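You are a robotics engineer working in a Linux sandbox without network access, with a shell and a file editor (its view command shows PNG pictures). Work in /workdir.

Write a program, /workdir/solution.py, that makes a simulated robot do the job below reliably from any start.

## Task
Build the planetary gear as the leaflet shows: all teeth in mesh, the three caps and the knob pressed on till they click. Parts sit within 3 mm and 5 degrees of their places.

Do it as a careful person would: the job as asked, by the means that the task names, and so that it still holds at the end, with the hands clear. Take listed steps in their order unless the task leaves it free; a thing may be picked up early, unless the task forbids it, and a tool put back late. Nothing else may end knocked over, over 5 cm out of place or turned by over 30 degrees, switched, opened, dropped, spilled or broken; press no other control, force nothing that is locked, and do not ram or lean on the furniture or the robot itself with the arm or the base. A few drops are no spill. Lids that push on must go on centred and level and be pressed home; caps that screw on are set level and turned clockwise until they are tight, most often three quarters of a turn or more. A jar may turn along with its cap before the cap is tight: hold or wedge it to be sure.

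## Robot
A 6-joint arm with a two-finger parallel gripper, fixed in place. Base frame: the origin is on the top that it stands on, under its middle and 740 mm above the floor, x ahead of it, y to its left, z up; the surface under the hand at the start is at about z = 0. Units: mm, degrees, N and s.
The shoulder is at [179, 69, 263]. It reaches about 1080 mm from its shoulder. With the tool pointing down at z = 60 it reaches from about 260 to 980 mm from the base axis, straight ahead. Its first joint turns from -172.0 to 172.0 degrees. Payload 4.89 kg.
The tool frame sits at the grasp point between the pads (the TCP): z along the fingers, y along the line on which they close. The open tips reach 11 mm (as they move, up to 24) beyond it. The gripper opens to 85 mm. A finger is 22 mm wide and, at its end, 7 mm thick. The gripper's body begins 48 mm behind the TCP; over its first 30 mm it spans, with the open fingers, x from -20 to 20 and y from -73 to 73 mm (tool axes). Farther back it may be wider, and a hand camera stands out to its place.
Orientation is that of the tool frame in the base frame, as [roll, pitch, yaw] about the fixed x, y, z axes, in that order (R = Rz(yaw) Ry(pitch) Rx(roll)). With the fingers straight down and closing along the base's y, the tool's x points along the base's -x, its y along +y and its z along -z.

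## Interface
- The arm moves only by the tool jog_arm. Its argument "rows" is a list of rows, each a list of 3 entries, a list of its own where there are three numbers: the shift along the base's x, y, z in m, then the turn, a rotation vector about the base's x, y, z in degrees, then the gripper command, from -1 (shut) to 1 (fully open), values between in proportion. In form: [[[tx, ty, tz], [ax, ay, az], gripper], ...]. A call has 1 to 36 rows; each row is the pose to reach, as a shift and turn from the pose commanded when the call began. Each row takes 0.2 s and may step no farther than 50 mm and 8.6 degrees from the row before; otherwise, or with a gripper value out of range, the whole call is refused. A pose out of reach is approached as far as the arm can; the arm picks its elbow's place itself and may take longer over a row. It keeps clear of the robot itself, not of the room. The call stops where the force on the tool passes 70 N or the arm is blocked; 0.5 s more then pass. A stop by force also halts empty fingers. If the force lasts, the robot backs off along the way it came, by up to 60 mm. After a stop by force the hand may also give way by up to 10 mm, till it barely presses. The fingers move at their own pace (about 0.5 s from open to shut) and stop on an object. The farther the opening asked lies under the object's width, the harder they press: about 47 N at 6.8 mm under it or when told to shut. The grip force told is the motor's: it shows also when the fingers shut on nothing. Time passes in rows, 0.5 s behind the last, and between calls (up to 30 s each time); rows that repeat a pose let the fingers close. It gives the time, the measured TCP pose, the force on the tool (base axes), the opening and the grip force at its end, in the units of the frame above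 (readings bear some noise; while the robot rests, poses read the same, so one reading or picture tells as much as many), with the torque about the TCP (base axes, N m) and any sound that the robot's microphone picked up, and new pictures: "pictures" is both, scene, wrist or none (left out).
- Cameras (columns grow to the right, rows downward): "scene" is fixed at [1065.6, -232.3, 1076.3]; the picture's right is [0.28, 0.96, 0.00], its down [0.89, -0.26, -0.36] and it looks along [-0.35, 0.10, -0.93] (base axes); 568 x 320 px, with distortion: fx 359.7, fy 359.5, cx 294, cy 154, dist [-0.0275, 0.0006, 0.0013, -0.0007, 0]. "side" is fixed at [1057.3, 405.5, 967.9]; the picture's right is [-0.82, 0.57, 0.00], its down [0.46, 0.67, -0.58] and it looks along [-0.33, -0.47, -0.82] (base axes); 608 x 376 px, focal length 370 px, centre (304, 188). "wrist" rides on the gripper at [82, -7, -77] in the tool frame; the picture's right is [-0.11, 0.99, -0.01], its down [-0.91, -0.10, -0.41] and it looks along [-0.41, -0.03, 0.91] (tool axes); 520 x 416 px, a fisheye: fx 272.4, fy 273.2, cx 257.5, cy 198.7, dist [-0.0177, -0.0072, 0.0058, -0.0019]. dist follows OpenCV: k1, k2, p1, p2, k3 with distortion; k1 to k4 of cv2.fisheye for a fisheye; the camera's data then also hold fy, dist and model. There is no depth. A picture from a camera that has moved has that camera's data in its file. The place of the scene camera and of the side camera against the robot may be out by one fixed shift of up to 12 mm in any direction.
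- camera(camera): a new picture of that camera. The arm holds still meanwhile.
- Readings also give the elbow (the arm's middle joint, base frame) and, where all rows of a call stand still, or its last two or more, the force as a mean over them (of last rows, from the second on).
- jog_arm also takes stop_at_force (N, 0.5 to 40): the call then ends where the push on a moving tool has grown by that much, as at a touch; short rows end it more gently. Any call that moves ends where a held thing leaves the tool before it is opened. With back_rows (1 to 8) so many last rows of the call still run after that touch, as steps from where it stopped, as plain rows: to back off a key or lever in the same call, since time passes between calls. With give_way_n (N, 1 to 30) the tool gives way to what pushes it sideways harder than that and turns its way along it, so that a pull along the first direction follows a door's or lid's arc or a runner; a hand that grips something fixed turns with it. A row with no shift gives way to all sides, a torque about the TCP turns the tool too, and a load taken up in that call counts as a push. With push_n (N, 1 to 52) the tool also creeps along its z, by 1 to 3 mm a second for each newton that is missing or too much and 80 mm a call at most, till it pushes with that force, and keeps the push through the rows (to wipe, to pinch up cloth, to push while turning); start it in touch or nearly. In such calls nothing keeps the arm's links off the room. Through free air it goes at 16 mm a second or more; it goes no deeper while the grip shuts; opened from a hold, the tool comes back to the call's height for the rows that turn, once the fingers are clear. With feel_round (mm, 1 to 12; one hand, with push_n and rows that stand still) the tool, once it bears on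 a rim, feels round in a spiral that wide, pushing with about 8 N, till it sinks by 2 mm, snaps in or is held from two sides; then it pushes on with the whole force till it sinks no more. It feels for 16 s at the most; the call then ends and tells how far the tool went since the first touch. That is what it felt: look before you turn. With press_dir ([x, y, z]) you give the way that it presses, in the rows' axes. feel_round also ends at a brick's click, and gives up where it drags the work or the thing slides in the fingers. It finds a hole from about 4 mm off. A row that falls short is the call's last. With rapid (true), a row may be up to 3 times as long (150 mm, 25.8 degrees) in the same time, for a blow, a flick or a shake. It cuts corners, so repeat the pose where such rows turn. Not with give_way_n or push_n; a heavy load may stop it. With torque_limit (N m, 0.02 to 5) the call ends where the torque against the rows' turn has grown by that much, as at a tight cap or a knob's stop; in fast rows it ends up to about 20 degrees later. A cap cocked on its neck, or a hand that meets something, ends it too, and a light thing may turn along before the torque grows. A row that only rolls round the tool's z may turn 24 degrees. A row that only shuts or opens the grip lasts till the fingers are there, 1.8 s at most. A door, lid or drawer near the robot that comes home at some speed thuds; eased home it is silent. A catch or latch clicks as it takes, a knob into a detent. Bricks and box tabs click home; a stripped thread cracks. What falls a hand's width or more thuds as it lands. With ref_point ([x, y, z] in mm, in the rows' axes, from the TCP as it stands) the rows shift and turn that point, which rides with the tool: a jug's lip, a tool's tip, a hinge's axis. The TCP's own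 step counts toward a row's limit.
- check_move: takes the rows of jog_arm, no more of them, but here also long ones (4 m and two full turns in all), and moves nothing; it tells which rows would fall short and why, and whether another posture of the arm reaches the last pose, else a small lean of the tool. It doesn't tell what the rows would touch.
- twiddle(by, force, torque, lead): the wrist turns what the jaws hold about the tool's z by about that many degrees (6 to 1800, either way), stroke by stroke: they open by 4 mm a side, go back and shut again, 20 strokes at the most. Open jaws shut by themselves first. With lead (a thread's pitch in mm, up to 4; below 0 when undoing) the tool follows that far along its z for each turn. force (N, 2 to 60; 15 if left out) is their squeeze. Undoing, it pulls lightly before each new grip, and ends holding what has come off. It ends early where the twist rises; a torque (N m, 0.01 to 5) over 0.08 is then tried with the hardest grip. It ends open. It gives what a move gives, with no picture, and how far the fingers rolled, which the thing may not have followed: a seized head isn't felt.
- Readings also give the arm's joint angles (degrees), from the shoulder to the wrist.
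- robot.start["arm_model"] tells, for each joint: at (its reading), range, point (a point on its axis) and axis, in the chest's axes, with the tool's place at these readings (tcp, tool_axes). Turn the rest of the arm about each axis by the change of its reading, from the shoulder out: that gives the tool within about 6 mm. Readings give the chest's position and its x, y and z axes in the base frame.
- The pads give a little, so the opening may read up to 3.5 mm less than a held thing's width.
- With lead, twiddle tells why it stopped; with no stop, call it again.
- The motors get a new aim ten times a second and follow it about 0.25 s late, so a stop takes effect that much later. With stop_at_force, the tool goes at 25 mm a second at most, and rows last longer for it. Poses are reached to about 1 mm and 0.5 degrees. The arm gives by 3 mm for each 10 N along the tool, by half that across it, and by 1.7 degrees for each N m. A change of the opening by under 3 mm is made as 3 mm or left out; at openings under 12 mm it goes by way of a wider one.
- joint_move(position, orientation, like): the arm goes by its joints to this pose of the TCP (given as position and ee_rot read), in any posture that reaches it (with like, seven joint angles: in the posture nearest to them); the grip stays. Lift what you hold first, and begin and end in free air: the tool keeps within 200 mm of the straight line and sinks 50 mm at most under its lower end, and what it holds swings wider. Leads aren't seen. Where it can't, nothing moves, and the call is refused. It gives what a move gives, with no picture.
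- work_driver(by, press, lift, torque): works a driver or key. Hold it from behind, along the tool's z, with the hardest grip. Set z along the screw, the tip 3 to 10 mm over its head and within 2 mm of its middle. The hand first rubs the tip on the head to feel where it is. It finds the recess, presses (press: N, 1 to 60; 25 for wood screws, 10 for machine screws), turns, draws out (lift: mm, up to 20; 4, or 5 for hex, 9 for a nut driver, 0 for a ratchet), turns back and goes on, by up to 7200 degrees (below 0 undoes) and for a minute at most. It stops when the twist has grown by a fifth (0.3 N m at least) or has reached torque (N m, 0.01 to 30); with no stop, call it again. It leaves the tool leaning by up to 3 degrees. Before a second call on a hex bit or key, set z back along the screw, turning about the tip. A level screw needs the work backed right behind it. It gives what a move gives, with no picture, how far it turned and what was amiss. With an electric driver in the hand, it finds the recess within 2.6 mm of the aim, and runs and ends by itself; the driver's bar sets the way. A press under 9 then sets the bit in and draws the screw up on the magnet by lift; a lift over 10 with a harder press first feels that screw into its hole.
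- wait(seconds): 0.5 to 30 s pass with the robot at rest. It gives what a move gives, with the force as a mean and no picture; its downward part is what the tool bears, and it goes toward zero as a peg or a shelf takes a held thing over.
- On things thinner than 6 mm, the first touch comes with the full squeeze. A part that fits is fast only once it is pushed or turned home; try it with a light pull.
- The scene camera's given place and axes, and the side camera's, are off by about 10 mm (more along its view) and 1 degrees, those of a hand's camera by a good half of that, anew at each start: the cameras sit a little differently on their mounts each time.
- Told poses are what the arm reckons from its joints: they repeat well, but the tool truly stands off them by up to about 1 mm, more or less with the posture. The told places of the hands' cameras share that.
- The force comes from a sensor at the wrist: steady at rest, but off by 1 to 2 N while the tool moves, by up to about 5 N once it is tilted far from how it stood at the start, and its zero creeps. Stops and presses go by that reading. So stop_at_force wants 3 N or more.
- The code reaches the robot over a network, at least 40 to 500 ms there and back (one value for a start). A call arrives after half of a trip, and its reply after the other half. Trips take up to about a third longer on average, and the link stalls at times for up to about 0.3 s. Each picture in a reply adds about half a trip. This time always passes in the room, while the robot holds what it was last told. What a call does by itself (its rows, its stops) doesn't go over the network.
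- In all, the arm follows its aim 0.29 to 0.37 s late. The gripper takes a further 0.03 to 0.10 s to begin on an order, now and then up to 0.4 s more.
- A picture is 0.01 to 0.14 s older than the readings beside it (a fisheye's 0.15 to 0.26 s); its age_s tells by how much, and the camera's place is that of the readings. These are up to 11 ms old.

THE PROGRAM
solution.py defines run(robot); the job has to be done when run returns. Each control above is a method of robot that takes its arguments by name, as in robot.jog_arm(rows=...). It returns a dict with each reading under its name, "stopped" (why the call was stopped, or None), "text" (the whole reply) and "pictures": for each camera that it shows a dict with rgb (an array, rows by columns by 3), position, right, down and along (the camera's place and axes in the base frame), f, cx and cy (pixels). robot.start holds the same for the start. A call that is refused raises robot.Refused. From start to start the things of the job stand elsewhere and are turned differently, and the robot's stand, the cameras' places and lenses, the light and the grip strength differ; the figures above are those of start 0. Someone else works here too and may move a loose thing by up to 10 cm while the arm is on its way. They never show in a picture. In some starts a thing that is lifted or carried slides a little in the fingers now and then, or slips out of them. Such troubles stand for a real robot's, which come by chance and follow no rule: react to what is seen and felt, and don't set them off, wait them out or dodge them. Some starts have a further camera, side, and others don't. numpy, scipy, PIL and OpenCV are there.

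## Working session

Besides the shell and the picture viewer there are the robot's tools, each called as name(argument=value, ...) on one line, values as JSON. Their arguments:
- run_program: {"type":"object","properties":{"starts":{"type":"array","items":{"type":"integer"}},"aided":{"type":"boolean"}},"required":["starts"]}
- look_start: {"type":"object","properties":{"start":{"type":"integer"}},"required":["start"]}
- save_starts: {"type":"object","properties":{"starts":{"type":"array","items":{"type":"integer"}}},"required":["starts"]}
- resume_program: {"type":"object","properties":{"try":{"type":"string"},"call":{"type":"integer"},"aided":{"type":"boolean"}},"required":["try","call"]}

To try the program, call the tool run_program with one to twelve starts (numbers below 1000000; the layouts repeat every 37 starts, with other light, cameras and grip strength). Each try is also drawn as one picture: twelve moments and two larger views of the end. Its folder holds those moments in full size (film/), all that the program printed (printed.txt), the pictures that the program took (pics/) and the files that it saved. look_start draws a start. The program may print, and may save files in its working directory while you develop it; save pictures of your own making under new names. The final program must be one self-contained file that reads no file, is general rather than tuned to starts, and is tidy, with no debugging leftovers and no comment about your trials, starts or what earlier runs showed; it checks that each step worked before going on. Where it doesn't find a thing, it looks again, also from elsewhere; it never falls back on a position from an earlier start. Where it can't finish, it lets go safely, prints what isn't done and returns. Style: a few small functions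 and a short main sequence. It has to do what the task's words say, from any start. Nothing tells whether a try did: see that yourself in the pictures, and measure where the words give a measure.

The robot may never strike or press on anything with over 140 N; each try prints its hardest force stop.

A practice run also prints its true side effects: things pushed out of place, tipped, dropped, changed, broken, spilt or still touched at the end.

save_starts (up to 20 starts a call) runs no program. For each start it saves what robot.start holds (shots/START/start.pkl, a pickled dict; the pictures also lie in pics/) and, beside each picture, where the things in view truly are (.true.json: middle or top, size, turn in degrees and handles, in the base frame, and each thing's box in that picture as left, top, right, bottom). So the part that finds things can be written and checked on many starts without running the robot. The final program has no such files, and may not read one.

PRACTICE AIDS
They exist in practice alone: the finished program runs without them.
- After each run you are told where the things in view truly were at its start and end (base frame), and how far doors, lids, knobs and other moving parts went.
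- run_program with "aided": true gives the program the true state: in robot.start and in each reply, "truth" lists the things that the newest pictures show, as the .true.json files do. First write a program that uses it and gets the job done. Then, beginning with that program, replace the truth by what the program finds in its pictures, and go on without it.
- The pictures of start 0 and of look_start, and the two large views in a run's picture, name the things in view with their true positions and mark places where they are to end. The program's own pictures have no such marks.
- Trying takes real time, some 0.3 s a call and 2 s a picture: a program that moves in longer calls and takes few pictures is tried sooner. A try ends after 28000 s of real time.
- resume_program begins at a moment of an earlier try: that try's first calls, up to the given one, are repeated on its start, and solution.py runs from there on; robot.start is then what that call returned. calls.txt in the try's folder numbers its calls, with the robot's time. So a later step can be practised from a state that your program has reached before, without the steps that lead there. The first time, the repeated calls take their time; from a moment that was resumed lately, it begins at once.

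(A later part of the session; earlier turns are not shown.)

```bash
cd /workdir && cat src/i_work.py
```

```text
# ---------------------------------------------------------------- taking and fitting a part

# A step's part sits at a height on an axle or in the middle, and goes on from so far above.
Step = namedtuple("Step", "kind axle height entry")
STEPS = [Step("ring", None, 0, 48), *(Step("planet", axle, 0, 48) for axle in AXLE_ANGLES),
         Step("sun", None, 0, 27), Step("carrier", None, 27, 41),
         *(Step("cap", axle, 37, 11) for axle in AXLE_ANGLES), Step("knob", None, 58, 11)]

PRESSED = ("cap", "knob")

# How wide a part is where it is taken, how far out and up that is, and the hand's ways round.
Grip = namedtuple("Grip", "width out up ways")
GRIPS = {"ring": Grip(18, 68.8, 11.5, (90, -90)), "planet": Grip(20, 0, 21.5, (0,)),
         "sun": Grip(14, 0, 35, (0, 15)), "carrier": Grip(18, 33, 7.5, (0, 180)),
         "cap": Grip(16, 0, 8.5, (0,)), "knob": Grip(45.5, 0, 15, (0,))}
LEANS = range(-56, 57, 8)
SPARE = 8   # how much wider than a part the fingers open


def is_toppled(kind, pose):
    return tilt_of(pose) > 30 and not GRIPS[kind].out


def pinches(width):
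    """Ways to close the fingers along y on something at the origin: leaning, a little aside or higher."""
    for lean, aside, higher in product(LEANS, (0, -6, 6), (0, 4.5)):
        sine = np.sin(np.radians(lean))
        tips = frame((aside - 9 * sine, 0, higher + 11 * abs(sine) - 6), (0, lean, 0)) @ DOWN
        yield Option(4 * abs(aside) + 12 * higher, tips @ frame((0, 0, -tip_reach(width))), width + SPARE)


def usual_grasps(bench, step, pose):
    """Grasps at the part's best place; those that suit its seat as well are the cheapest."""
    shape, (*sizes, ways) = bench.shapes[step.kind], GRIPS[step.kind]
    width, out, up = np.multiply(sizes, bench.scale)
    seats = alike(shape, bench.place(step.axle, step.height))
    for way, (cost, pinch, gap) in product(ways, pinches(width)):
        grasp = frame((out, 0, up), (0, 0, way)) @ pinch
        at_seat = [bench.arm.room.awkwardness(seat @ grasp, hand_balls(gap)) for seat in seats[::len(seats) // 20 + 1]]
        cost += min(250, *at_seat) + tilt_of(grasp @ DOWN) / 2 + 8 * (way == 180)
        yield from (Option(cost, start @ grasp, gap) for start in alike(shape, pose))


def other_grasps(shape, pose):
    """Grasps on a fallen round part, across it or end to end; those from its top's side are the cheapest."""
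    lines = [(360, shape.height, frame((0, 0, shape.height / 2), (turn, 0, 0))) for turn in (90, -90)]
    lines += [(300, 2 * radius, frame((0, 0, up), (0, 0, turn))) for _, low, high, radius in shape.lumps
              for up in np.arange(low[2] + 6, high[2] - 3, 11) for turn in range(0, 360, 15)]
    pose = pose @ spin(bearing(pose[2]))
    for base, width, line in lines:
        across, middle = (pose @ line)[:3, 1], (pose @ line)[:3, 3]
        slope = np.degrees(np.arcsin(np.clip(across[2], -1, 1)))
        level = frame(middle, (0, 0, bearing(across) - 90)) @ frame(turn=(slope, 0, 0))
        for cost, pinch, gap in pinches(width) if abs(slope) < 40 else ():
            yield Option(base + cost + abs(slope) + 1.5 * tilt_of(inv(pose) @ level @ pinch @ DOWN), level @ pinch, gap)


def plan_grasp(bench, step, pose):
    """The tool's pose in the part's frame for the easiest grasp, and the part's width there."""
    options = [] if is_toppled(step.kind, pose) else list(usual_grasps(bench, step, pose))
    if not options or bench.mishap and not GRIPS[step.kind].out:
        options += other_grasps(bench.shapes[step.kind], pose)
    best = bench.arm.easiest(options, 30, f"the hand cannot get at the {step.kind}")
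    return inv(pose) @ best.tool, best.gap - SPARE


def take(bench, step):
    """Picks up the step's part."""
    arm, kind, shape = bench.arm, step.kind, bench.shapes[step.kind]
    pose, views = bench.find(kind)
    arm.room.loose += bench.posts(kind, pose)
    grasp, width = plan_grasp(bench, step, pose)
    arm.opening = width + 24
    lowest = moved_balls(pose @ grasp, hand_balls(width))[:, 2].min()
    arm.travel(raised(pose @ grasp, apply(pose, shape.some_rims)[:, 2].max() - lowest + 16))
    close = arm.view()
    pose = refine([*views, close], shape, pose, (5, 5, 0.3, 0, 0, 5 * (not is_toppled(kind, pose))))
    log("  part", kind, views[0].n, close.n, ps(pose), round(agreement(views, shape, pose), 2), round(close.agreement(shape, pose), 2), truth(arm, kind, pose)); REC.append(("table", kind, views[0].n, close.n, pose)) #D
    if close.agreement(shape, pose) < 0.4 * min(agreement(views, shape, pose), 0.5):
        raise Trouble(f"the {kind} has moved")
    bench.fence_loose()
    close_on(arm, pose @ grasp, width)
    arm.held = inv(arm.pose) @ pose
    arm.held[1, 3] = inv(grasp)[1, 3]
    arm.load = moved_balls(arm.held, at_height(shape.some_rims, 2))
    arm.rise(25 if norm(pose[:2, 3] - bench.plate[:2, 3]) > 50 + shape.radius else 60)
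    if is_toppled(kind, pose):
        raise Trouble(f"the {kind} has to be stood upright first")
    check_hold(bench, kind, arm.view())


def close_on(arm, tool, width):
    """Goes down to a grasp and closes the fingers; one that fails is not tried again."""
    arm.opening = width + SPARE
    arm.misses.append(tool)
    arm.line(raised(tool, arm.aim[2, 3] - tool[2, 3]))
    if not arm.line(tool, 5, stop_at_force=8):
        if arm.pose[2, 3] > tool[2, 3] + 4:
            raise Trouble("the fingers met something beside the part")
        arm.push(-1.5)
    arm.grip(width - 9)
    log("  gripped", arm.gap, round(width, 1), arm.reply["grip_force"]) #D
    if not -3.5 < arm.gap - width < 2.5:
        arm.grip(width + SPARE)
        raise Trouble("the fingers did not get hold of the part")
    arm.misses.pop()


def check_hold(bench, kind, view):
    """Sees how the part sits in the fingers now; a round one finds its seat by feel."""
    arm, shape, pose = bench.arm, bench.shapes[kind], bench.arm.pose @ bench.arm.held
    if not arm.holding():
        raise Trouble("the part slipped out of the fingers")
    if kind in PRESSED:
        return
    droop = 3 * bool(GRIPS[kind].out)
    poses = [pose] if droop else turns_of(shape, pose @ spin(-shape.period / 2), 0.8)
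    pose = search([view], shape, [raised(pose, -slide) for pose in poses for slide in (0, 3, 6, 9)], 4, 0.5)
    pose = refine([view], shape, pose, (3, 3, 3, droop, droop, 3), (6, 4, 3, 2, 2))
    log("  hold", view.n, step_between(arm.held, inv(arm.pose) @ pose), round(view.agreement(shape, pose), 2), arm.gap, arm.reply["grip_force"], truth(arm, kind, pose)); REC.append(("held", kind, view.n, arm.held, inv(arm.pose) @ pose)) #D
    if view.agreement(shape, pose) < 0.6 * SURE[kind]:
        raise Trouble(f"the {kind} has shifted in the fingers")
    arm.held = inv(arm.pose) @ pose


def meshing_seat(bench, step, view):
    """The step's seat, turned so that its teeth fall between those of the gears already there."""
    seat = bench.place(step.axle, step.height)
    mate = {"planet": "ring", "sun": "planet"}.get(step.kind)
    phases = []
    for other, pose in bench.fitted.items():
        if other.kind == mate:
            pose, match = fit_upright(view, bench.shapes[mate], pose, 1)
            line = yaw_of(seat) + (other.axle if step.axle is None else step.axle)
            rolled = yaw_of(pose) - line if mate == "ring" else line + 180 - yaw_of(pose)
            phases.append(polar(match ** 2, (line - yaw_of(seat)) * TEETH[step.kind] + 180 + rolled * TEETH[mate]))
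            log("  mate", ps(pose), round(match, 2), round(bearing(phases[-1]))) #D
    return seat @ spin(bearing(sum(phases)) / TEETH[step.kind]) if phases else seat


def carry(bench, step):
    """Brings the part over its seat, turned to fit; gives the seat."""
    arm, shape = bench.arm, bench.shapes[step.kind]
    hover = step.entry * bench.scale + 8
    options = [Option(0, raised(seat @ inv(arm.held), 1.5), arm.gap + 6)
               for seat in alike(shape, bench.place(step.axle, step.height))]
    tool = arm.easiest(options, hover, f"the {step.kind} has to be taken another way for its seat").tool
    arm.travel(raised(tool, hover - 1.5))
    view = arm.view()
    check_hold(bench, step.kind, view)
    seat = min(alike(shape, meshing_seat(bench, step, view)),
               key=lambda pose: norm(step_between(arm.pose @ arm.held, pose)[3:]))
    log("  plate seen", step_between(bench.plate, refine([view], bench.shapes["plate"], bench.plate, (2, 2, 2, 0, 0, 0)))[:3], to_posture(arm.pose)) #D
    arm.settle(raised(seat @ inv(arm.held), hover - 5))
    return seat


def lower(bench, step, seat):
    """Lets the part down on its seat, feeling for the way in where it catches."""
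    arm, shape = bench.arm, bench.shapes[step.kind]

    def left():
        return (arm.pose @ arm.held)[2, 3] - seat[2, 3]

    arm.line(raised(seat @ inv(arm.held), -3), 2.6, stop_at_force=5)
    for attempt in range(4):
        log("  down", attempt, step_between(seat, arm.pose @ arm.held), arm.force, arm.gap, arm.clicked, (arm.stopped or "")[:60]) #D
        if left() < 2.5 or arm.clicked:
            return
        if step.kind in ("planet", "sun") and left() < 16 and attempt % 2 == 0:
            start = raised(arm.pose @ arm.held, -2)
            turns = shape.period / 2 * np.sin(np.linspace(0, 2 * np.pi, 17)[1:])
            for turn in turns:
                arm.follow([start @ spin(turn) @ inv(arm.held)])
                if (arm.pose @ arm.held)[2, 3] < start[2, 3] + 0.8:
                    break
        else:
            arm.follow([arm.aim] * 2, push_n=12, feel_round=4, press_dir=[0, 0, -1])
            log("  felt", {k: v for k, v in arm.reply.items() if k not in STD}, arm.stopped, arm.force, step_between(seat, arm.pose @ arm.held)) #D
            arm.relax()
        arm.line(raised(arm.aim, -left() - 3), 2.6, stop_at_force=5)
    raise Trouble(f"the {step.kind} does not go down on its seat")


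def let_go(arm, height):
    arm.relax()
    arm.grip(arm.gap + 8)
    arm.load = arm.load[:0]
    arm.rise(height)


def press_home(bench, step):
    """Presses on the part with the shut fingertips, harder and harder, until it clicks."""
    arm, shape = bench.arm, bench.shapes[step.kind]
    top = raised(bench.place(step.axle, step.height), shape.height + 1 + tip_reach(0))
    options = [Option(0, pose @ DOWN, 0) for pose in alike(shape, top)]
    tool = arm.easiest(options, 22, f"the {step.kind} is out of reach").tool
    arm.opening = 0
    arm.travel(raised(tool, 22))
    arm.line(raised(tool, -3), 2.6, stop_at_force=5)
    for _ in range(8):
        log("  press", step_between(tool, arm.pose)[:3], arm.force, arm.clicked) #D
        if arm.clicked or arm.force[2] > 54:
            break
        arm.push(3)
    arm.relax()
    arm.rise(25)
    if not arm.clicked:
        raise Trouble(f"the {step.kind} did not click")


def seated_pose(bench, step, view):
    """The pose of the step's part if the view shows it in its place; a cap hides the carrier's white."""
    seat, shape = bench.place(step.axle, step.height), bench.shapes[step.kind]
    pose, match = fit_upright(view, shape, seat, 1)
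    log("  seated", view.n, step_between(seat, pose)[:3], round(match, 2), truth(bench.arm, step.kind, seat)); REC.append(("seated", step.kind, view.n, seat, pose)) #D
    there = match > 0.65 * SURE[step.kind]
    if step.kind == "cap":
        white = view.light(bench.place(None, step.height) @ frame((*polar(25 * bench.scale, step.axle), 0)), 3)
        there = max(view.light(seat, 5.5), view.light(raised(seat, shape.height), 5)) < 0.68 * white
        log("  darkness", view.light(seat, 5.5) / white, view.light(raised(seat, shape.height), 5) / white) #D
    if not there or norm(step_between(seat, pose)[:3]) > 2.5:
        raise Trouble(f"the {step.kind} is not on its seat")
    return pose


def resting_grasps(bench):
    """Ways to set the load down on the freest spots beside the plate; the more upright, the cheaper."""
    arm = bench.arm
    spots = np.array([bench.beside_plate(*place) for place in product((-60, 0, 60), range(-330, 331, 30))])
    room = distances([*arm.room.fixtures.values(), *arm.room.loose][1:], at_height(at_height(spots, 0), 0)).min(0)
    size = norm(arm.load[:, :3] - arm.load[:, :3].mean(0), axis=1).max()
    crowding = np.maximum(size + 55 - room, 0) + np.abs(norm(spots, axis=1) - 620) / 15
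    for spot, yaw, lean in product(by_cost(zip(crowding, spots))[:6], range(0, 360, 30), LEANS):
        turn = spin(yaw) @ frame(turn=(0, lean, 0)) @ DOWN
        balls = moved_balls(turn, arm.hand())
        foot = (*moved_balls(turn, arm.load)[:, :2].mean(0), (balls[:, 2] - balls[:, 3]).min())
        yield Option(3 * tilt_of(turn @ arm.held), frame(at_height(spot, bench.level + 2) - foot) @ turn, arm.gap + 8)


def put_aside(bench):
    """Sets down what the hand still holds, as upright as it can, and lets go."""
    arm = bench.arm
    arm.relax()
    if len(arm.load) and arm.holding():
        arm.rise(60)
        with suppress(Trouble):
            arm.travel(raised(arm.easiest(resting_grasps(bench), 20, "there is no free spot").tool, 20))
        if arm.holding():
            drop = moved_balls(arm.pose, arm.load)[:, 2].min() - bench.level
            arm.line(raised(arm.aim, -drop - 4), 3, stop_at_force=5)
            log("  aside", arm.stopped, arm.force, tilt_of(arm.pose @ arm.held)) #D
    let_go(arm, 70)


def put_on(bench, step):
    """Takes the step's part and sets it on its seat; where that goes wrong, frees the hand."""
    arm = bench.arm
    try:
        take(bench, step)
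        lower(bench, step, carry(bench, step))
        let_go(arm, 50)
    except (Trouble, arm.robot.Refused) as trouble:
        print(f"Going on with the {step.kind}: {trouble}.")
        log("TROUBLE", trouble, arm.reply["t"], arm.reply.get("heard")) #D
        put_aside(bench)
        bench.scan(arm.pose[:2, 3])


def fit(bench, step):
    """Does one step of the leaflet and checks it; begins it anew until it has worked."""
    arm = bench.arm
    arm.clicked = False
    for _ in range(12):
        log("STEP", step, arm.reply["t"]) #D
        put_on(bench, step)
        view = arm.look_at(bench.place(step.axle, step.height)[:3, 3], 100, 30)
        with suppress(Trouble):
            pose = seated_pose(bench, step, view)
            if step.kind in PRESSED and not arm.clicked:
                press_home(bench, step)
            return bench.record(step, pose, view)
        bench.mishap = True
        bench.note(view)
    raise Trouble(f"the {step.kind} could not be fitted")


def run(robot):
    arm, todo = Arm(robot), list(STEPS)
    try:
        bench = Bench(arm)
        KEEP["bench"] = bench #D
        while todo:
            fit(bench, todo[0])
            todo.pop(0)
        print("The planetary gear is built.")
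    except (Trouble, robot.Refused) as trouble:
        print(f"Stopped: {trouble}. Not fitted: {', '.join(step.kind for step in todo)}.")
    arm.rise(60)
```

```bash
cd /workdir && cat src/a_geometry.py src/b_shapes.py src/c_vision.py
```

```text
"""Builds the planetary gear: ring, planets, sun, carrier, caps and knob.

Lengths are in mm and angles in degrees; poses are 4 x 4 matrices in the base frame.
"""
from collections import namedtuple
from contextlib import suppress
from functools import cache, partial
from itertools import product

import cv2
import numpy as np
from numpy.linalg import inv, norm
from scipy.optimize import minimize
from scipy.spatial.transform import Rotation


class Trouble(Exception):
    """A step did not work out."""


# ---------------------------------------------------------------- geometry

def frame(position=(0, 0, 0), turn=(0, 0, 0)):
    """The pose with this position and rotation vector."""
    pose = np.eye(4)
    pose[:3, :3] = cv2.Rodrigues(np.radians(turn))[0]
    pose[:3, 3] = position
    return pose


def spin(angle):
    return frame(turn=(0, 0, angle))


def raised(pose, height):
    return frame((0, 0, height)) @ pose


def nudged(pose, step):
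    """The pose shifted by step[:3] and turned about its own origin by step[3:6]."""
    moved = frame(turn=step[3:6]) @ pose
    moved[:3, 3] = pose[:3, 3] + step[:3]
    return moved


def step_between(start, end):
    turn = Rotation.from_matrix(end[:3, :3] @ start[:3, :3].T).as_rotvec(degrees=True)
    return np.r_[end[:3, 3] - start[:3, 3], turn]


def apply(pose, points):
    return np.asarray(points, float) @ pose[:3, :3].T + pose[:3, 3]


def polar(radius, angle):
    return np.stack([radius * np.cos(np.radians(angle)), radius * np.sin(np.radians(angle))], -1)


def bearing(vector):
    return np.degrees(np.arctan2(vector[1], vector[0]))


def yaw_of(pose):
    return bearing(pose[:, 0])


def tilt_of(pose):
    return np.degrees(np.arccos(np.clip(pose[2, 2], -1, 1)))


def wrapped(angle, period=360):
    return (angle + period / 2) % period - period / 2


def unit(vectors):
    return vectors / np.maximum(norm(vectors, axis=-1, keepdims=True), 1e-9)


def descend(cost, start, steps):
    """The nearest minimum of a cost and its values, found from first steps of these sizes."""
    simplex = start + np.vstack([np.zeros(len(steps)), np.diag(steps)])
    found = minimize(cost, start, method="Nelder-Mead", options=dict(initial_simplex=simplex, xatol=1, fatol=0.002))
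    return found.fun, found.x


def by_cost(options):
    """The things of (cost, thing) pairs, the cheapest first and the impossible ones left out."""
    return [thing for cost, thing in sorted(options, key=lambda option: option[0]) if cost < np.inf]


def grid(centre, half, cell):
    marks = np.arange(-half, half + cell / 2, cell)
    return np.stack(np.meshgrid(marks, marks), -1) + centre


def at_height(points, z):
    points = np.asarray(points, float)
    return np.concatenate([points, np.full(points.shape[:-1] + (1,), z)], -1)


# ---------------------------------------------------------------- the kit's shapes

AXLE_RADIUS = 40.5
AXLE_ANGLES = (0, 120, 240)
TEETH = {"ring": 42, "planet": 15, "sun": 12}


def disc(radius, centre=(0, 0)):
    return centre + polar(radius, np.linspace(0, 360, int(24 + 1.5 * radius), endpoint=False))


def star(count, flank):
    """An outline of equal teeth or arms; flank lists (radius, half width) from root to tip."""
    flank = np.array(flank, float)
    one = at_height(np.vstack([flank * (1, -1), flank[::-1]]), 0)
    return np.vstack([apply(spin(360 * k / count), one)[:, :2] for k in range(count)])


def along_outline(outline, spacing):
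    """Points spread along a closed outline, and its direction at each."""
    sides = np.roll(outline, -1, 0) - outline
    ends = np.cumsum(norm(sides, axis=1))
    marks = np.arange(spacing / 2, ends[-1], spacing)
    side = np.searchsorted(ends, marks)
    ways = unit(sides[side])
    return outline[side] + sides[side] - ways * (ends[side] - marks)[:, None], ways


class Shape:
    """A stack of upright prisms (outline, bottom, top) with holes that go right through.

    Its bulk is also given as lumps: boxes (turn, low corner, high corner) grown sideways by a radius.
    """
    CELL = 0.25

    def __init__(self, scale, period, prisms, holes=(), spacing=1.0, lumps=None):
        self.period, self.spacing = period, spacing
        lumps = lumps or [(0, (0, 0, a), (0, 0, b), norm(o, axis=1).max()) for o, a, b in prisms]
        self.lumps = [(spin(turn), *(np.multiply(size, scale) for size in sizes)) for turn, *sizes in lumps]
        self.prisms = [(o * scale, a * scale, b * scale) for o, a, b in [*prisms, *holes]]
        self.radius = max(norm(o, axis=1).max() for o, _, _ in self.prisms)
        self.height = max(top for _, _, top in self.prisms)
        size = 2 * int(self.radius / self.CELL) + 9
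        self.low, self.high = np.full((size, size), 1e3), np.full((size, size), -1e3)
        rims = []
        for k, (outline, bottom, top) in enumerate(self.prisms):
            inside = cv2.fillPoly(np.zeros((size, size), np.uint8), [self.cells(outline)], 1) > 0
            self.low[inside] = np.minimum(self.low[inside], bottom)
            self.high[inside] = np.maximum(self.high[inside], top) if k < len(prisms) else -1e3
            points, ways = along_outline(outline, spacing)
            rims += [np.c_[at_height(points, z), at_height(ways, 0)]
                     for z in ((bottom, top) if top - bottom > 4 else (top,))]
        self.high = cv2.erode(self.high, np.ones((3, 3)))
        self.rims = np.vstack(rims)
        self.some_rims = self.rims[::len(self.rims) // 80, :3]

    def cells(self, points):
        size = len(self.low)
        return np.clip(np.round(points[..., :2] / self.CELL) + size // 2, 0, size - 1).astype(np.int32)

    def edges(self, eye):
        """Points on the edges that show from an eye in the shape's frame, and their directions."""
        edges = [self.rims]
        for outline, bottom, top in self.prisms:
            sides, sight = np.roll(outline, -1, 0) - outline, eye[:2] - outline
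            facing = sides[:, 0] * sight[:, 1] > sides[:, 1] * sight[:, 0]
            corners = outline[(facing != np.roll(facing, 1)) & (norm(sight, axis=1) > 0.3 * abs(eye[2]))]
            edges += [np.c_[corners, np.tile((z, 0, 0, 1), (len(corners), 1))]
                      for z in np.arange(bottom + 2, top - 1.5, 1.5 * self.spacing)]
        points, ways = np.hsplit(np.vstack(edges), 2)
        rays = points[:, None] + unit(eye - points)[:, None] * np.geomspace(0.8, 90, 36)[:, None]
        column, row = np.moveaxis(self.cells(rays), -1, 0)
        hidden = ((rays[..., 2] > self.low[row, column]) & (rays[..., 2] < self.high[row, column])).any(1)
        return points[~hidden], ways[~hidden]


def kit_shapes(scale):
    """The parts with their origins under their middles; the plate's is on its top."""
    axles = [polar(AXLE_RADIUS, angle) for angle in AXLE_ANGLES]
    arm = [(7.6, 12.9), (10, 11.2), (12, 9)] + [(AXLE_RADIUS, 0) + polar(9, a) for a in range(90, 0, -20)]
    return {
        "plate": Shape(scale, 90, [(polar(95 * 2 ** 0.5, np.arange(45, 360, 90)), -10.3, -1)], spacing=3),
        "axles": Shape(scale, 120, [(disc(5, c), 0, 27) for c in axles] + [(disc(3, c), 28, 47.5) for c in axles]),
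        "ring": Shape(scale, 360 / 42, [(disc(78), 0, 14)], [(star(42, [(66.7, 2.9), (60.3, 0.9)]), 0, 12.5)],
                      spacing=1.7, lumps=[(turn, (69, -18, 0), (69, 18, 14), 9) for turn in range(0, 360, 30)]),
        "planet": Shape(scale, 24, [(star(15, [(18.6, 2.2), (22, 2.0), (25.1, 0.7)]), 0, 11.5),
                                    (disc(18.75), 11.5, 14), (disc(10), 14, 26)], [(disc(5.4), 0, 26)]),
        "sun": Shape(scale, 30, [(star(12, [(14.1, 2.0), (17.5, 2.0), (20.6, 0.7)]), 0, 11.5),
                                 (disc(14.25), 11.5, 14), (disc(7), 14, 57), (disc(4.5), 58, 67.3)]),
        "carrier": Shape(scale, 120, [(star(3, arm), 0, 10)],
                         [(disc(7.5), 0, 10)] + [(disc(3.5, c), 0, 10) for c in axles],
                         spacing=1.3, lumps=[(turn, (0, 0, 0), (AXLE_RADIUS, 0, 10), 9) for turn in AXLE_ANGLES]),
        "cap": Shape(scale, 0, [(disc(8), 0, 15)], spacing=0.6),
        "knob": Shape(scale, 0, [(disc(4.8), 0, 0), (disc(12), 0, 10), (disc(22.6), 10, 23)]),
    }


# ---------------------------------------------------------------- measuring in pictures

def tip_reach(gap):
    """How far the fingertips stand beyond the TCP; they swing on 57 mm links."""
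    return np.sqrt(57.2 ** 2 - (gap / 2 - 5.6) ** 2) - 33


def sample(image, pixels):
    pixels = pixels.astype(np.float32)
    return cv2.remap(image, pixels[..., 0], pixels[..., 1], cv2.INTER_LINEAR)


class View:
    """A picture with its camera; a wrist view also knows the tool's pose and the fingers."""

    def __init__(self, picture, tool=None, gap=None, mount_error=np.eye(4)):
        self.lens, self.tool, self.gap = picture, tool, gap
        self.told = frame(picture["position"])
        self.told[:3, :3] = Rotation.from_matrix(np.c_[picture["right"], picture["down"], picture["along"]]).as_matrix()
        self.rgb = cv2.GaussianBlur(np.asarray(picture["rgb"], np.float32), (0, 0), 0.6)
        self.slopes = [cv2.Scharr(self.rgb, -1, 1 - k, k, scale=1 / 32) for k in (0, 1)]
        self.pose = self.told
        self.clear = np.zeros(self.rgb.shape[:2], np.float32)
        self.clear[3:-3, 3:-3] = 1
        if tool is not None:
            self.remount(mount_error)
            self.mask_hand()

    def remount(self, mount_error):
        self.pose = self.tool @ mount_error @ inv(self.tool) @ self.told

    def mask_hand(self):
        """Marks the fingers, the palm and the fisheye's black corners as showing nothing."""
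        half, tip = self.gap / 2, tip_reach(self.gap)
        boxes = [((-11.5, 11.5), (half, half + 8), (tip + 0.5, tip - 20)),
                 ((-11.5, 11.5), (half, half + 16), (tip - 20, tip - 42)),
                 ((-20, 20), (half - 2, half + 32), (tip - 42, tip - 70)),
                 ((-30, 30), (0, 75), (-48, -70))]
        for (xs, ys, zs), side in product(boxes, (1, -1)):
            corners = self.pixels(apply(self.tool, np.array(list(product(xs, ys, zs))) * (1, side, 1)))
            hull = cv2.convexHull(np.round(corners).astype(np.int32))
            cv2.fillPoly(self.clear, [hull], 0)
            cv2.polylines(self.clear, [hull], True, 0, 5)
        rows, columns = np.indices(self.clear.shape)
        self.clear[np.hypot(rows - rows.mean(), columns - columns.mean()) > 0.53 * columns.max()] = 0

    def pixels(self, points):
        x, y, z = np.moveaxis(apply(inv(self.pose), points), -1, 0)
        k = self.lens.get("dist", np.zeros(5))
        if self.lens.get("model") == "fisheye":
            off = np.maximum(np.hypot(x, y), 1e-9)
            angle = np.arctan2(off, z)
            gain = angle * np.polyval([k[3], k[2], k[1], k[0], 1], np.minimum(angle, 1.4) ** 2) / off
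            u, v = x * gain, y * gain
        else:
            x, y = np.clip([x, y] / np.maximum(z, 1), -1.3, 1.3)
            r2 = x * x + y * y
            gain = np.polyval([k[4], k[1], k[0], 1], r2) + 2 * k[2] * y + 2 * k[3] * x
            u, v = x * gain + k[3] * r2, y * gain + k[2] * r2
        return np.stack([self.lens["f"] * u + self.lens["cx"],
                         self.lens.get("fy", self.lens["f"]) * v + self.lens["cy"]], -1)

    def colours(self, points):
        """The colours at a grid of points, and whether each point is in plain view."""
        pixels = self.pixels(points)
        return sample(self.rgb, pixels), sample(self.clear, pixels) > 0.99

    def light(self, pose, radius):
        """The mean brightness on a circle round the pose's z axis."""
        return self.colours(apply(pose, at_height(disc(radius), 0))[None])[0].mean() + 1

    def outline(self, shape, pose):
        """The shape's edge points in view, their pixels and the edges' normals there."""
        points, ways = shape.edges(apply(inv(pose), self.pose[:3, 3]))
        pixels = self.pixels(apply(pose, points))
        normals = unit(self.pixels(apply(pose, points + 0.1 * ways)) - pixels)[:, ::-1] * (1, -1)
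        shown = sample(self.clear, pixels[None])[0] > 0.99
        shown[0] |= not shown.any()
        return points[shown], pixels[shown], normals[shown]

    def contrast(self, pixels, normals):
        """The colour slope across each edge, for a row of pixels per edge point."""
        return norm(sum(sample(self.slopes[k], pixels) * normals[:, k, None, None] for k in (0, 1)), axis=-1)

    def edge_match(self, pixels, normals):
        """Near 1 on an edge that runs the expected way, near 0 on plain or random ground."""
        across = self.contrast(pixels, normals)
        along = self.contrast(pixels, normals[:, ::-1] * (1, -1))
        return (across - along) / (across + along + 5)

    def shifted_match(self, shape, pose, shifts):
        """The mean edge match along the shape's outline for each level shift of the pose."""
        points, pixels, normals = self.outline(shape, pose)
        some = np.unique(np.linspace(0, len(points) - 1, min(250, 10 ** 6 // len(shifts))).astype(int))
        flow = np.stack([self.pixels(apply(pose, points[some]) + way) - pixels[some] for way in np.eye(3)[:2]], 1)
        return self.edge_match(pixels[some, None] + shifts @ flow, normals[some]).sum(0) / max(len(some), 25)

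    def nearest_edges(self, shape, pose, reach):
        """Pairs the shape's edge points with the picture's edges up to reach pixels away."""
        points, pixels, normals = self.outline(shape, pose)
        steps = np.arange(-reach - 1, reach + 1.5)
        slope = self.contrast(pixels[:, None] + normals[:, None] * steps[:, None], normals)
        before, here, after = slope[:, :-2], slope[:, 1:-1], slope[:, 2:]
        merit = here * ((here >= before) & (here > after) & (here > 2.5)) * np.exp(-(steps[1:-1] / reach) ** 2)
        best = np.arange(len(points)), merit.argmax(1)
        offset = steps[1:-1][best[1]] + 0.5 * ((after - before) / np.maximum(2 * here - before - after, 1e-3))[best]
        found = pixels + normals * np.clip(offset, -reach - 1, reach + 1)[:, None]
        weight = np.maximum(self.edge_match(found[:, None], normals)[:, 0], 0) * (merit[best] > 0)
        return points, found, normals, weight

    def misfit(self, pose, pairs, scale=1):
        points, found, normals, _ = pairs
        return ((self.pixels(apply(pose, points * scale)) - found) * normals).sum(1)

    def agreement(self, shape, pose):
        """How much of the shape's outline lies on edges of the picture, from 0 to 1."""
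        pairs = self.nearest_edges(shape, pose, 2)
        return (pairs[3] * np.exp(-(self.misfit(pose, pairs) / 1.2) ** 2)).sum() / max(len(pairs[3]), 25)


def agreement(views, shape, pose):
    return np.mean([view.agreement(shape, pose) for view in views])


def search(views, shape, poses, radius, spacing=1.0):
    """The best match among these poses, each shifted over the bench by up to radius."""
    shifts = grid(0, radius, spacing).reshape(-1, 2)
    matches = ((sum(view.shifted_match(shape, pose, shifts) for view in views), pose) for pose in poses)
    return by_cost((-match.max(), frame(at_height(shifts[match.argmax()], 0)) @ pose) for match, pose in matches)[0]


def solve(misfit, weight, values, slack):
    """Robust least squares; slack tells how far from zero each value is expected to lie."""
    weight = weight * 400 / max(weight.sum(), 50)
    for _ in range(4):
        errors = misfit(values)
        slopes = np.stack([(misfit(values + 1e-3 * way) - errors) * 1e3 for way in np.eye(len(values))], 1)
        trust = weight / (1 + (errors / max(0.4, 1.5 * np.median(np.abs(errors)))) ** 2)
        stiffness = 1 / np.maximum(slack, 1e-4) ** 2
        values = values - np.linalg.solve(slopes.T * trust @ slopes + np.diag(stiffness),
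                                          slopes.T @ (trust * errors) + stiffness * values)
    return values


def refine(views, shape, pose, slack, reaches=(3, 2, 2)):
    """Moves the pose, within slack (x, y, z and three turns), onto the pictures' edges."""
    step = np.zeros(6)
    for reach in reaches:
        pairs = [view.nearest_edges(shape, nudged(pose, step), reach) for view in views]

        def misfit(values):
            return np.concatenate([v.misfit(nudged(pose, values), p) for v, p in zip(views, pairs)])
        step = solve(misfit, np.concatenate([p[3] for p in pairs]), step, np.array(slack))
    return nudged(pose, step)


def calibrate(views, plate, scale):
    """Fits the plate's pose, the kit's scale and the wrist camera's mount to several views."""
    values = np.zeros(13)
    slack = np.array([20, 20, 20, 0.02, 0.02, 10, 5, 5, 5, 0.7, 0.7, 0.7, 10])
    shape = kit_shapes(scale)["plate"]
    seen = [refine([view], shape, search([view], shape, [plate], 30, 1.5), (9, 9, 9, 1, 1, 2), (9, 6, 4, 2))
            for view in views]
    for reach in (3, 4, 2, 2):
        grown = 1 + values[12] / 100
        shape = kit_shapes(scale * grown)["plate"]
        pairs = [view.nearest_edges(shape, pose, reach) for view, pose in zip(views, seen)]

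        def misfit(trial):
            for view in views:
                view.remount(frame(trial[6:9], trial[9:12]))
            return np.concatenate([v.misfit(nudged(plate, trial), p, (1 + trial[12] / 100) / grown)
                                   for v, p in zip(views, pairs)])
        values = solve(misfit, np.concatenate([p[3] for p in pairs]), values, slack)
        misfit(values)
        seen = [nudged(plate, values)] * len(views)
    return seen[0], scale * (1 + values[12] / 100), frame(values[6:9], values[9:12])


def alike(shape, pose):
    """The poses in which the part is just the same as in this one."""
    return [pose @ spin(angle) for angle in np.arange(0, 359, shape.period or 15)]


def turns_of(shape, pose, spacing=1.3):
    """The pose turned through one period of the shape, in steps of spacing at its rim."""
    count = int(np.radians(shape.period) * shape.radius / spacing) + 1
    return [pose @ spin(shape.period * k / count) for k in range(count)]
```

```bash
cd /workdir && cat src/d_kinematics.py src/f_spot.py src/g_arm.py
```

```text
# ---------------------------------------------------------------- the arm's reach and room

SHOULDER = np.array([60.0, 0.0, 263.0])
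UPPER_ARM, FOREARM, WRIST_ASIDE, WRIST_LINK, HAND = 425.0, 392.0, 134.0, 100.0, 242.0
DOWN = frame(turn=(0, 180, 0))


def to_posture(tool):
    """Swing, the wrist's reach and rise in the arm's plane, and the hand's pitch, cant and roll."""
    x, z = tool[:3, 0], tool[:3, 2]
    wrist = tool[:3, 3] - HAND * z - SHOULDER
    swing = bearing(wrist) - np.degrees(np.arcsin(min(WRIST_ASIDE / norm(wrist[:2]), 1)))
    ahead, aside = spin(swing)[:3, :2].T
    link = unit(np.cross(z, aside))
    root = wrist - WRIST_LINK * link
    return np.array([swing, root @ ahead, root[2], bearing((link @ ahead, link[2])),
                     np.degrees(np.arcsin(z @ aside)), bearing((-link @ x, np.cross(-link, x) @ z))])


def wrist_frame(posture):
    swing, reach, rise, pitch = posture[:4]
    return frame(SHOULDER, (0, 0, swing)) @ frame((reach, WRIST_ASIDE, rise), (0, -pitch, 0))


def from_posture(posture):
    return (wrist_frame(posture) @ frame((WRIST_LINK, 0, 0), (posture[4], 0, 0)) @ DOWN
            @ frame((0, 0, HAND), (0, 0, posture[5])))


def in_reach(posture):
    swing, reach, rise, _, cant, roll = posture
    return reach > 150 and np.hypot(reach, rise) < 809 and max(abs(swing), abs(roll)) < 169 and abs(cant) < 60


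@cache
def hand_balls(gap):
    """The fingers, palm, camera and flange as balls (x, y, z, radius) in the tool frame."""
    half, tip = gap / 2, tip_reach(gap)
    side = [(x, half + 3.5, tip - 3.5, 3.5) for x in (-8, 0, 8)]
    side += [(x, half + r, tip - back, r) for x in (-6, 6) for back, r in ((13, 5), (27, 7))]
    side += [(0, half + 16, tip - 48, 16), (0, 35 + 0.22 * gap, -48, 20), (0, 22, -68, 22)]
    middle = [(84, 0, -88, 30), (55, 0, -115, 30), (-8, 0, -105, 46), (-6, 0, -145, 58), (0, 0, -195, 66)]
    return np.vstack([side, np.multiply(side, (1, -1, 1, 1)), middle])


def moved_balls(pose, balls):
    return np.c_[apply(pose, balls[:, :3]), balls[:, 3]]


def arm_balls(posture):
    """The upper arm, forearm and wrist as balls in the base frame."""
    swing, reach, rise = posture[:3]
    span = np.hypot(reach, rise)
    bend = np.arccos(np.clip((UPPER_ARM ** 2 + span ** 2 - FOREARM ** 2) / (2 * UPPER_ARM * span), -1, 1))
    x, z = polar(UPPER_ARM, bearing((reach, rise)) + np.degrees(bend))
    links = np.vstack([np.linspace((x / 3, 138, z / 3, 40), (x, 138, z, 40), 14),
                       np.linspace((x, 162, z, 59), (x, 20, z, 59), 5),
                       np.linspace((x, 7, z, 44), (reach, 7, rise, 40), 14)])
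    wrist = np.array([(0, -WRIST_ASIDE, 0, 63), (0, -65, 0, 50), (0, 0, 0, 63), (WRIST_LINK, 0, 0, 70)])
    return np.vstack([moved_balls(frame(SHOULDER, (0, 0, swing)), links), moved_balls(wrist_frame(posture), wrist)])


def block(pose, low, high, rounding=0):
    """An obstacle: the box between two corners in a frame, grown sideways by rounding."""
    middle = np.add(low, high) / 2
    return np.r_[inv(pose @ frame(middle))[:3].ravel(), high - middle, rounding]


def post(pose, radius, top):
    return block(pose, (0, 0, 0), (0, 0, top), radius)


def floor(level):
    return post(frame((0, 0, level - 600)), 3000, 600)


def distances(blocks, balls):
    """How far each ball is from each obstacle; below zero where they overlap."""
    blocks = np.array(blocks)
    local = blocks[:, :12].reshape(-1, 3, 4) @ np.c_[balls[:, :3], np.ones(len(balls))].T
    x, y, z = np.moveaxis(np.abs(local) - blocks[:, 12:15, None], 1, 0)

    def beyond(a, b):
        return np.hypot(np.maximum(a, 0), np.maximum(b, 0)) + np.minimum(np.maximum(a, b), 0)
    return beyond(beyond(x, y) - blocks[:, 15:], z) - balls[:, 3]


def sweep(start, end):
    """Tool poses from one posture to the other, in steps that fit a row."""
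    count = 1
    while True:
        poses = [from_posture(posture) for posture in np.linspace(start, end, count + 1)]
        steps = np.array([step_between(a, b) for a, b in zip(poses, poses[1:])])
        excess = max(norm(steps[:, :3], axis=1).max() / 42, norm(steps[:, 3:], axis=1).max() / 7.5)
        if excess <= 1:
            return poses[1:] if excess > 1e-3 else []
        count = int(count * excess) + 1


def lifted(tool, level):
    """The tool's posture raised to a level, and drawn in if the arm is too short for that."""
    posture = to_posture(raised(tool, max(level - tool[2, 3], 0)))
    posture[1] = min(posture[1], np.sqrt(811 ** 2 - posture[2] ** 2))
    return posture


class Room:
    """What the arm has to keep clear of: fixtures by name, and the loose parts."""

    def __init__(self):
        self.fixtures = {"bench": floor(300),
                         "stand": block(frame(), (-147, -212, 0), (147, 137, 102)),
                         "column": post(frame((*SHOULDER[:2], 0)), 80, 350),
                         "pole": post(frame((-90, -170, 0)), 36, 1500)}
        self.loose = []

    def gaps(self, tool, hand):
        balls = np.vstack([moved_balls(tool, hand), arm_balls(to_posture(tool))])
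        return distances([*self.fixtures.values(), *self.loose], balls).min(1)

    def awkwardness(self, tool, hand):
        """A cost that grows near obstacles and joint limits, and is infinite beyond them."""
        posture = to_posture(tool)
        gaps = self.gaps(tool, hand) if in_reach(posture) else np.array([-1])
        if gaps[:len(self.fixtures)].min() < 0:
            return np.inf
        return ((30 * np.exp(-gaps / 3) + 6 * np.exp(-gaps / 25)).sum() + 8 * np.exp((abs(posture[5]) - 169) / 10)
                + 8 * np.exp((np.hypot(*posture[1:3]) - 809) / 15) + 8 * np.exp((150 - posture[1]) / 25))

    def route(self, start, goal, hand):
        """The lowest way from start to goal that passes over everything, or None."""
        least = np.minimum(np.minimum(self.gaps(start, hand), self.gaps(goal, hand)) - 1.5, 14)
        for order, lift in product(range(3), (0, 25, 50, 80, 120, 170, 230, 300, 380)):
            up, over = (lifted(pose, min(start[2, 3], goal[2, 3]) + lift) for pose in (start, goal))
            corner = (up, np.r_[over[0], up[1:]], np.r_[up[0], over[1:]])[order]
            stops = [to_posture(start), up, corner, over, to_posture(goal)]
            path = [start] + [pose for a, b in zip(stops, stops[1:]) for pose in sweep(a, b)]
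            halfway = (nudged(a, step_between(a, b) / 2) for a, b in zip(path, path[1:]))
            if all((self.gaps(pose, hand) >= least).all() for pose in [*path, *halfway]):
                return path[1:] or [goal]
        return None


# Hue and its spread for the coloured parts.
HUES = {"ring": (217, 30), "planet": (47, 14), "knob": (26, 13), "sun": (0, 18)}
# From above, a part fills the band between the first two radii and leaves the other one free.
FOOTPRINTS = {"ring": (66, 76, 84, 96), "planet": (8, 19, 33, 42), "knob": (0, 19, 30, 40),
              "sun": (0, 14, 30, 40), "carrier": (9, 15, 40, 60), "cap": (0, 6, 17, 24)}
Sighting = namedtuple("Sighting", "kind pose match")
LIKELY = 1.05   # the match from which a sighting is taken for a real part


def likeness(rgb, shown, cell):
    """For each kind of part, how much each pixel looks like it against the grey bench."""
    grey = rgb[shown & (rgb.min(2) > 0.68 * rgb.max(2))]
    bench = np.percentile(grey, 65, axis=0) if len(grey) else np.full(3, 160)
    hue, saturation, light = cv2.split(cv2.cvtColor(np.float32((rgb + 6) / (bench + 6)), cv2.COLOR_RGB2HSV))
    vivid = np.clip((saturation - 0.17) / 0.15, 0, 1) * np.clip(light * 10 - 2, 0, 1)
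    ambient = cv2.medianBlur(np.uint8(np.clip(light * 150, 1, 255)), int(77 / cell) | 1) / 150
    maps = {kind: vivid * np.exp(-(wrapped(hue - mean) / spread) ** 2) for kind, (mean, spread) in HUES.items()}
    maps["cap"] = (1 - vivid) * np.clip((0.85 - light / ambient) / 0.2, 0, 1)
    maps["carrier"] = (1 - vivid) * np.clip((light / np.maximum(ambient, 0.85) - 1.01) / 0.05, 0, 1)
    return maps


def band_mean(image, shown, inner, outer):
    distance = norm(grid(0, np.ceil(outer), 1), axis=-1)
    band = np.float32((distance >= inner) & (distance <= outer))
    total, count = (cv2.filter2D(np.float32(layer), -1, band) for layer in (image * shown, shown))
    return total / np.maximum(count, 0.8 * band.sum())


def blots(view, bench_z, scale):
    """Kind, place and strength of each patch that has a part's colour and about its size."""
    cell = 2.5
    ground = grid(view.pose[:2, 3], min(1.5 * view.pose[2, 3], 500), cell)
    rgb, shown = view.colours(at_height(ground, bench_z + 12))
    for kind, image in likeness(rgb, shown, cell).items():
        radii = np.array(FOOTPRINTS[kind]) * scale / cell
        score = band_mean(image, shown, *radii[:2]) - 1.2 * band_mean(image, shown, *radii[2:])
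        score = cv2.GaussianBlur(score, (0, 0), 1)
        for at in peaks(score - 0.4, int(radii[2]) * 2 + 1):
            yield kind, ground[at], score[at]


def fit_upright(view, shape, pose, radius):
    """Finds a part that stands near the pose; gives its pose and how well the edges agree."""
    pixel = norm(view.pose[:3, 3] - pose[:3, 3]) / view.lens["f"]
    pose = search([view], shape, turns_of(shape, pose, 2 * pixel), radius, 1.5 * pixel)
    pose = refine([view], shape, pose, (5, 5, 0, 0, 0, 5))
    return pose, view.agreement(shape, pose)


def silhouette_cost(view, kind, shape, foot):
    """A cost of poses near the foot that is the lower, the better the shape covers just the part's colour."""
    cell = shape.radius ** 0.5 / 3
    rgb, shown = view.colours(at_height(grid(foot[:2], 70 * cell, cell), foot[2]))
    gain = np.float32((0.4 - likeness(rgb, shown, cell)[kind]) * shown * cell ** 2 / shape.radius ** 2)
    circle = at_height(polar(0.87 if kind in TEETH else 1, np.arange(0, 360, 30)), 0)
    lumps = np.array([apply(turn, np.vstack([end + radius * circle for end in ends]))
                      for turn, *ends, radius in shape.lumps])
    eye = view.pose[:3, 3] - foot

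    def cost(pose):
        rays, cover = apply(pose, lumps) - foot - eye, np.zeros(gain.shape, np.uint8)
        for lump in 70 + (eye[:2] - rays[..., :2] * eye[2] / np.minimum(rays[..., 2:], -9)) / cell:
            cv2.fillConvexPoly(cover, cv2.convexHull(np.int32(lump * 16)), 1, shift=4)
        return gain[cover > 0].sum()
    return cost


def outlined_poses(views, kind, shape, foot):
    """Poses above the foot, any way up, in which the shape covers the part's colour; the best first."""
    costs, middle = [silhouette_cost(view, kind, shape, foot) for view in views], frame((0, 0, -shape.height / 2))

    def settled(start):
        least, step = descend(lambda trial: sum(cost(nudged(start, trial) @ middle) for cost in costs),
                              np.zeros(6), (10, 10, 15, 20, 20, 20))
        return least, nudged(start, step) @ middle
    poses = by_cost(settled(frame(foot + (0, 0, 20), (0, 0, way)) @ frame(turn=(0, tilt, 0)))
                    for way, tilt in product(range(0, 360, 30), (5, 50, 90, 130, 175)))
    return [pose for k, pose in enumerate(poses) if all(tilt_of(inv(pose) @ other) > 6 for other in poses[:k])]


def level_poses(views, shape, rough):
    """The best upright pose and the best upside-down one near a rough pose."""
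    middle = apply(rough, (0, 0, shape.height / 2))
    poses = [frame(middle, (flip, 0, 0)) @ frame((0, 0, -shape.height / 2)) for flip in (0, 180)]
    return [search(views, shape, [raised(turned, z) for turned in turns_of(shape, pose)[:8] for z in range(-15, 10, 3)], 9)
            for pose in poses]


def rolled_poses(views, shape, foot, heights):
    """Poses of a small round part that stands or lies near the foot at one of the heights; the best first."""
    on_side = frame((0, 0, shape.radius), (0, 90, 0)) @ frame((0, 0, -shape.height / 2))
    rests = [frame()], [spin(way) @ on_side for way in range(0, 180, 18)]
    poses = (search(views, shape, [frame(foot + shift) @ way for way in ways], 7, 1.2)
             for *shift, ways in product((-14, 0, 14), (-14, 0, 14), heights, rests))
    return by_cost((-agreement(views, shape, pose), pose) for pose in poses)


def sharpened(views, shape, pose):
    """A rough pose moved onto the pictures' edges."""
    pose = search(views, shape, [raised(turned, z) for turned in turns_of(shape, pose)[:8] for z in (-2, 0, 2)], 3)
    return refine(views, shape, pose, (4, 4, 4, 9, 9, 9), (4, 3, 2, 2))


def likeliest(views, shape, poses, is_sunk):
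    """Of the poses near these rough ones, the one that explains the most edges the best."""
    def evidence(pose):
        total = sum(view.agreement(shape, pose) * len(view.outline(shape, pose)[0]) ** 0.5 for view in views)
        return total / 5 if is_sunk(pose) else total

    middle = frame((0, 0, shape.height / 2))
    jolts = [np.zeros(6), *np.diag((0, 0, 5, 12, 12, 0))[2:5], *np.diag((0, 0, -5, -12, -12, 0))[2:5]]
    for _ in range(3):
        best = max((sharpened(views, shape, pose) for pose in poses), key=evidence)
        poses = [nudged(best @ middle, jolt) @ inv(middle) for jolt in jolts]
    return best


# ---------------------------------------------------------------- moving the arm

OPEN = 85.0
STIFFNESS = 2.7   # N for each mm by which the arm is held up
Option = namedtuple("Option", "cost tool gap")


class Arm:
    """Moves the tool through poses and keeps the latest readings."""

    def __init__(self, robot):
        self.robot, self.room, self.mount_error = robot, Room(), np.eye(4)
        self.held, self.load = np.eye(4), np.zeros((0, 4))   # a held part's pose and balls in the tool frame
        self.opening, self.clicked, self.misses = OPEN, False, []
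        self.read(robot.start)
        self.aim = self.pose

    def read(self, reply):
        self.reply, self.gap, self.stopped = reply, reply["finger_gap"], reply["stopped"]
        self.force = np.array(reply.get("mean force", reply["force"]))
        self.clicked |= any(sound in str(reply.get("heard")) for sound in ("snap", "click"))
        self.pose = frame(reply["position"], Rotation.from_euler("xyz", reply["ee_rot"], True).as_rotvec(True))

    def rows(self, poses):
        rows, last = [], np.zeros(3)
        for pose in poses:
            shift, turn = np.split(step_between(self.aim, pose), 2)
            last = min((turn, turn - 360 * unit(turn)), key=lambda way: norm(way - last))
            rows.append([(shift / 1000).tolist(), last.tolist(), float(2 * self.opening / OPEN - 1)])
        return rows

    def follow(self, poses, **options):
        """Runs through the poses; tells whether nothing stopped the arm."""
        size = 36 if options else 20
        for first in range(0, len(poses), size):
            part = poses[first:first + size]
            self.read(self.robot.jog_arm(rows=self.rows(part), **options))
            lag = step_between(part[-1], self.pose)
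            self.aim = self.pose if self.stopped or norm(lag) > 2 else nudged(part[-1], lag / 2)
            if self.stopped:
                return False
        return True

    def line(self, goal, stride=25, **options):
        step = step_between(self.aim, goal)
        count = int(max(norm(step[:3]) / stride, norm(step[3:]) / 7)) + 1
        return self.follow([nudged(self.aim, step * k / count) for k in range(1, count + 1)], **options)

    def settle(self, goal):
        """Goes to a pose close by, as exactly as the joints' friction allows."""
        for _ in range(4):
            self.line(goal)
            if norm(step_between(self.pose, goal)[:2]) < 0.25:
                break

    def rise(self, height):
        return self.line(from_posture(lifted(self.aim, self.aim[2, 3] + height)), 15)

    def grip(self, opening):
        self.opening = min(opening, OPEN)
        self.follow([self.aim] * 3)

    def holding(self):
        return self.gap > self.opening + 3 and self.reply["grip_force"] > 5

    def push(self, depth):
        """Lowers the aim by so much more; the arm's give turns that into force."""
        self.follow([raised(self.aim, -depth)])

    def relax(self):
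        """Takes back the aim until the tool hardly presses."""
        if self.force[2] > 6:
            self.push(-self.force[2] / STIFFNESS)
        self.aim = self.pose

    def hand(self):
        return np.vstack([hand_balls(self.gap), self.load])

    def can_reach(self, goal, hover):
        path = self.room.route(self.pose, raised(goal, hover), self.hand())
        if path is None: log("  no route", to_posture(goal)) #D
        return path and "would fall short" not in self.robot.check_move(rows=self.rows([*path[::-4][::-1], goal]))

    def easiest(self, options, hover, failure):
        """The best option that the arm can come down to from so far above."""
        barred, roll = list(self.misses), to_posture(self.pose)[5]

        def effort(cost, tool, gap):
            return cost + self.room.awkwardness(tool, hand_balls(gap)) + abs(to_posture(tool)[5] - roll) / 40

        for option in by_cost((effort(*option), option) for option in options):
            if len(barred) < 40 and all(norm(step_between(option.tool, other)) > 12 for other in barred):
                if self.can_reach(option.tool, hover):
                    if hover: log("  chosen", round(option.cost), round(effort(*option)), round(option.gap), to_posture(option.tool), len(barred)) #D
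                    return option
                barred.append(option.tool)
        raise Trouble(failure)

    def travel(self, goal):
        """Goes to a pose round or over whatever is in between."""
        path = self.room.route(self.aim, goal, self.hand())
        if path is None or not self.follow(path) or norm(step_between(self.pose, goal)) > 6:
            lost = len(self.load) and not self.holding()
            raise Trouble("the part slipped out of the fingers" if lost else "the arm found no clear way")

    def view(self):
        self.follow([self.aim] * 3, pictures="wrist")
        return View(self.reply["pictures"]["wrist"], self.pose, self.gap, self.mount_error)

    def room_views(self):
        return [View(self.robot.camera(camera=name)["pictures"][name])
                for name in self.robot.start["pictures"] if name != "wrist"]

    def look_at(self, point, depth, ahead, way=None, slant=0):
        """Takes a picture with the point so far beyond the TCP and so far to the camera's side of it.

        As far as the room allows, the camera looks along the way given and the hand leans by the slant.
        """
        options = []
        for yaw, lean, extra in product(range(0, 360, 15), (0, -10, 10, -20, 20, -32, 32), (0, 70)):
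            tool = frame(point, (0, 0, yaw)) @ frame(turn=(0, lean, 0)) @ DOWN @ frame((-ahead, 0, -depth - extra))
            off = 0 if way is None else abs(wrapped(yaw - way))
            options.append(Option(off / 5 + abs(lean - slant) / 2 + extra / 6, tool, OPEN))
        self.travel(self.easiest(options, 0, "the camera cannot get to a place that it has to see").tool)
        self.opening = OPEN
        return self.view()
```

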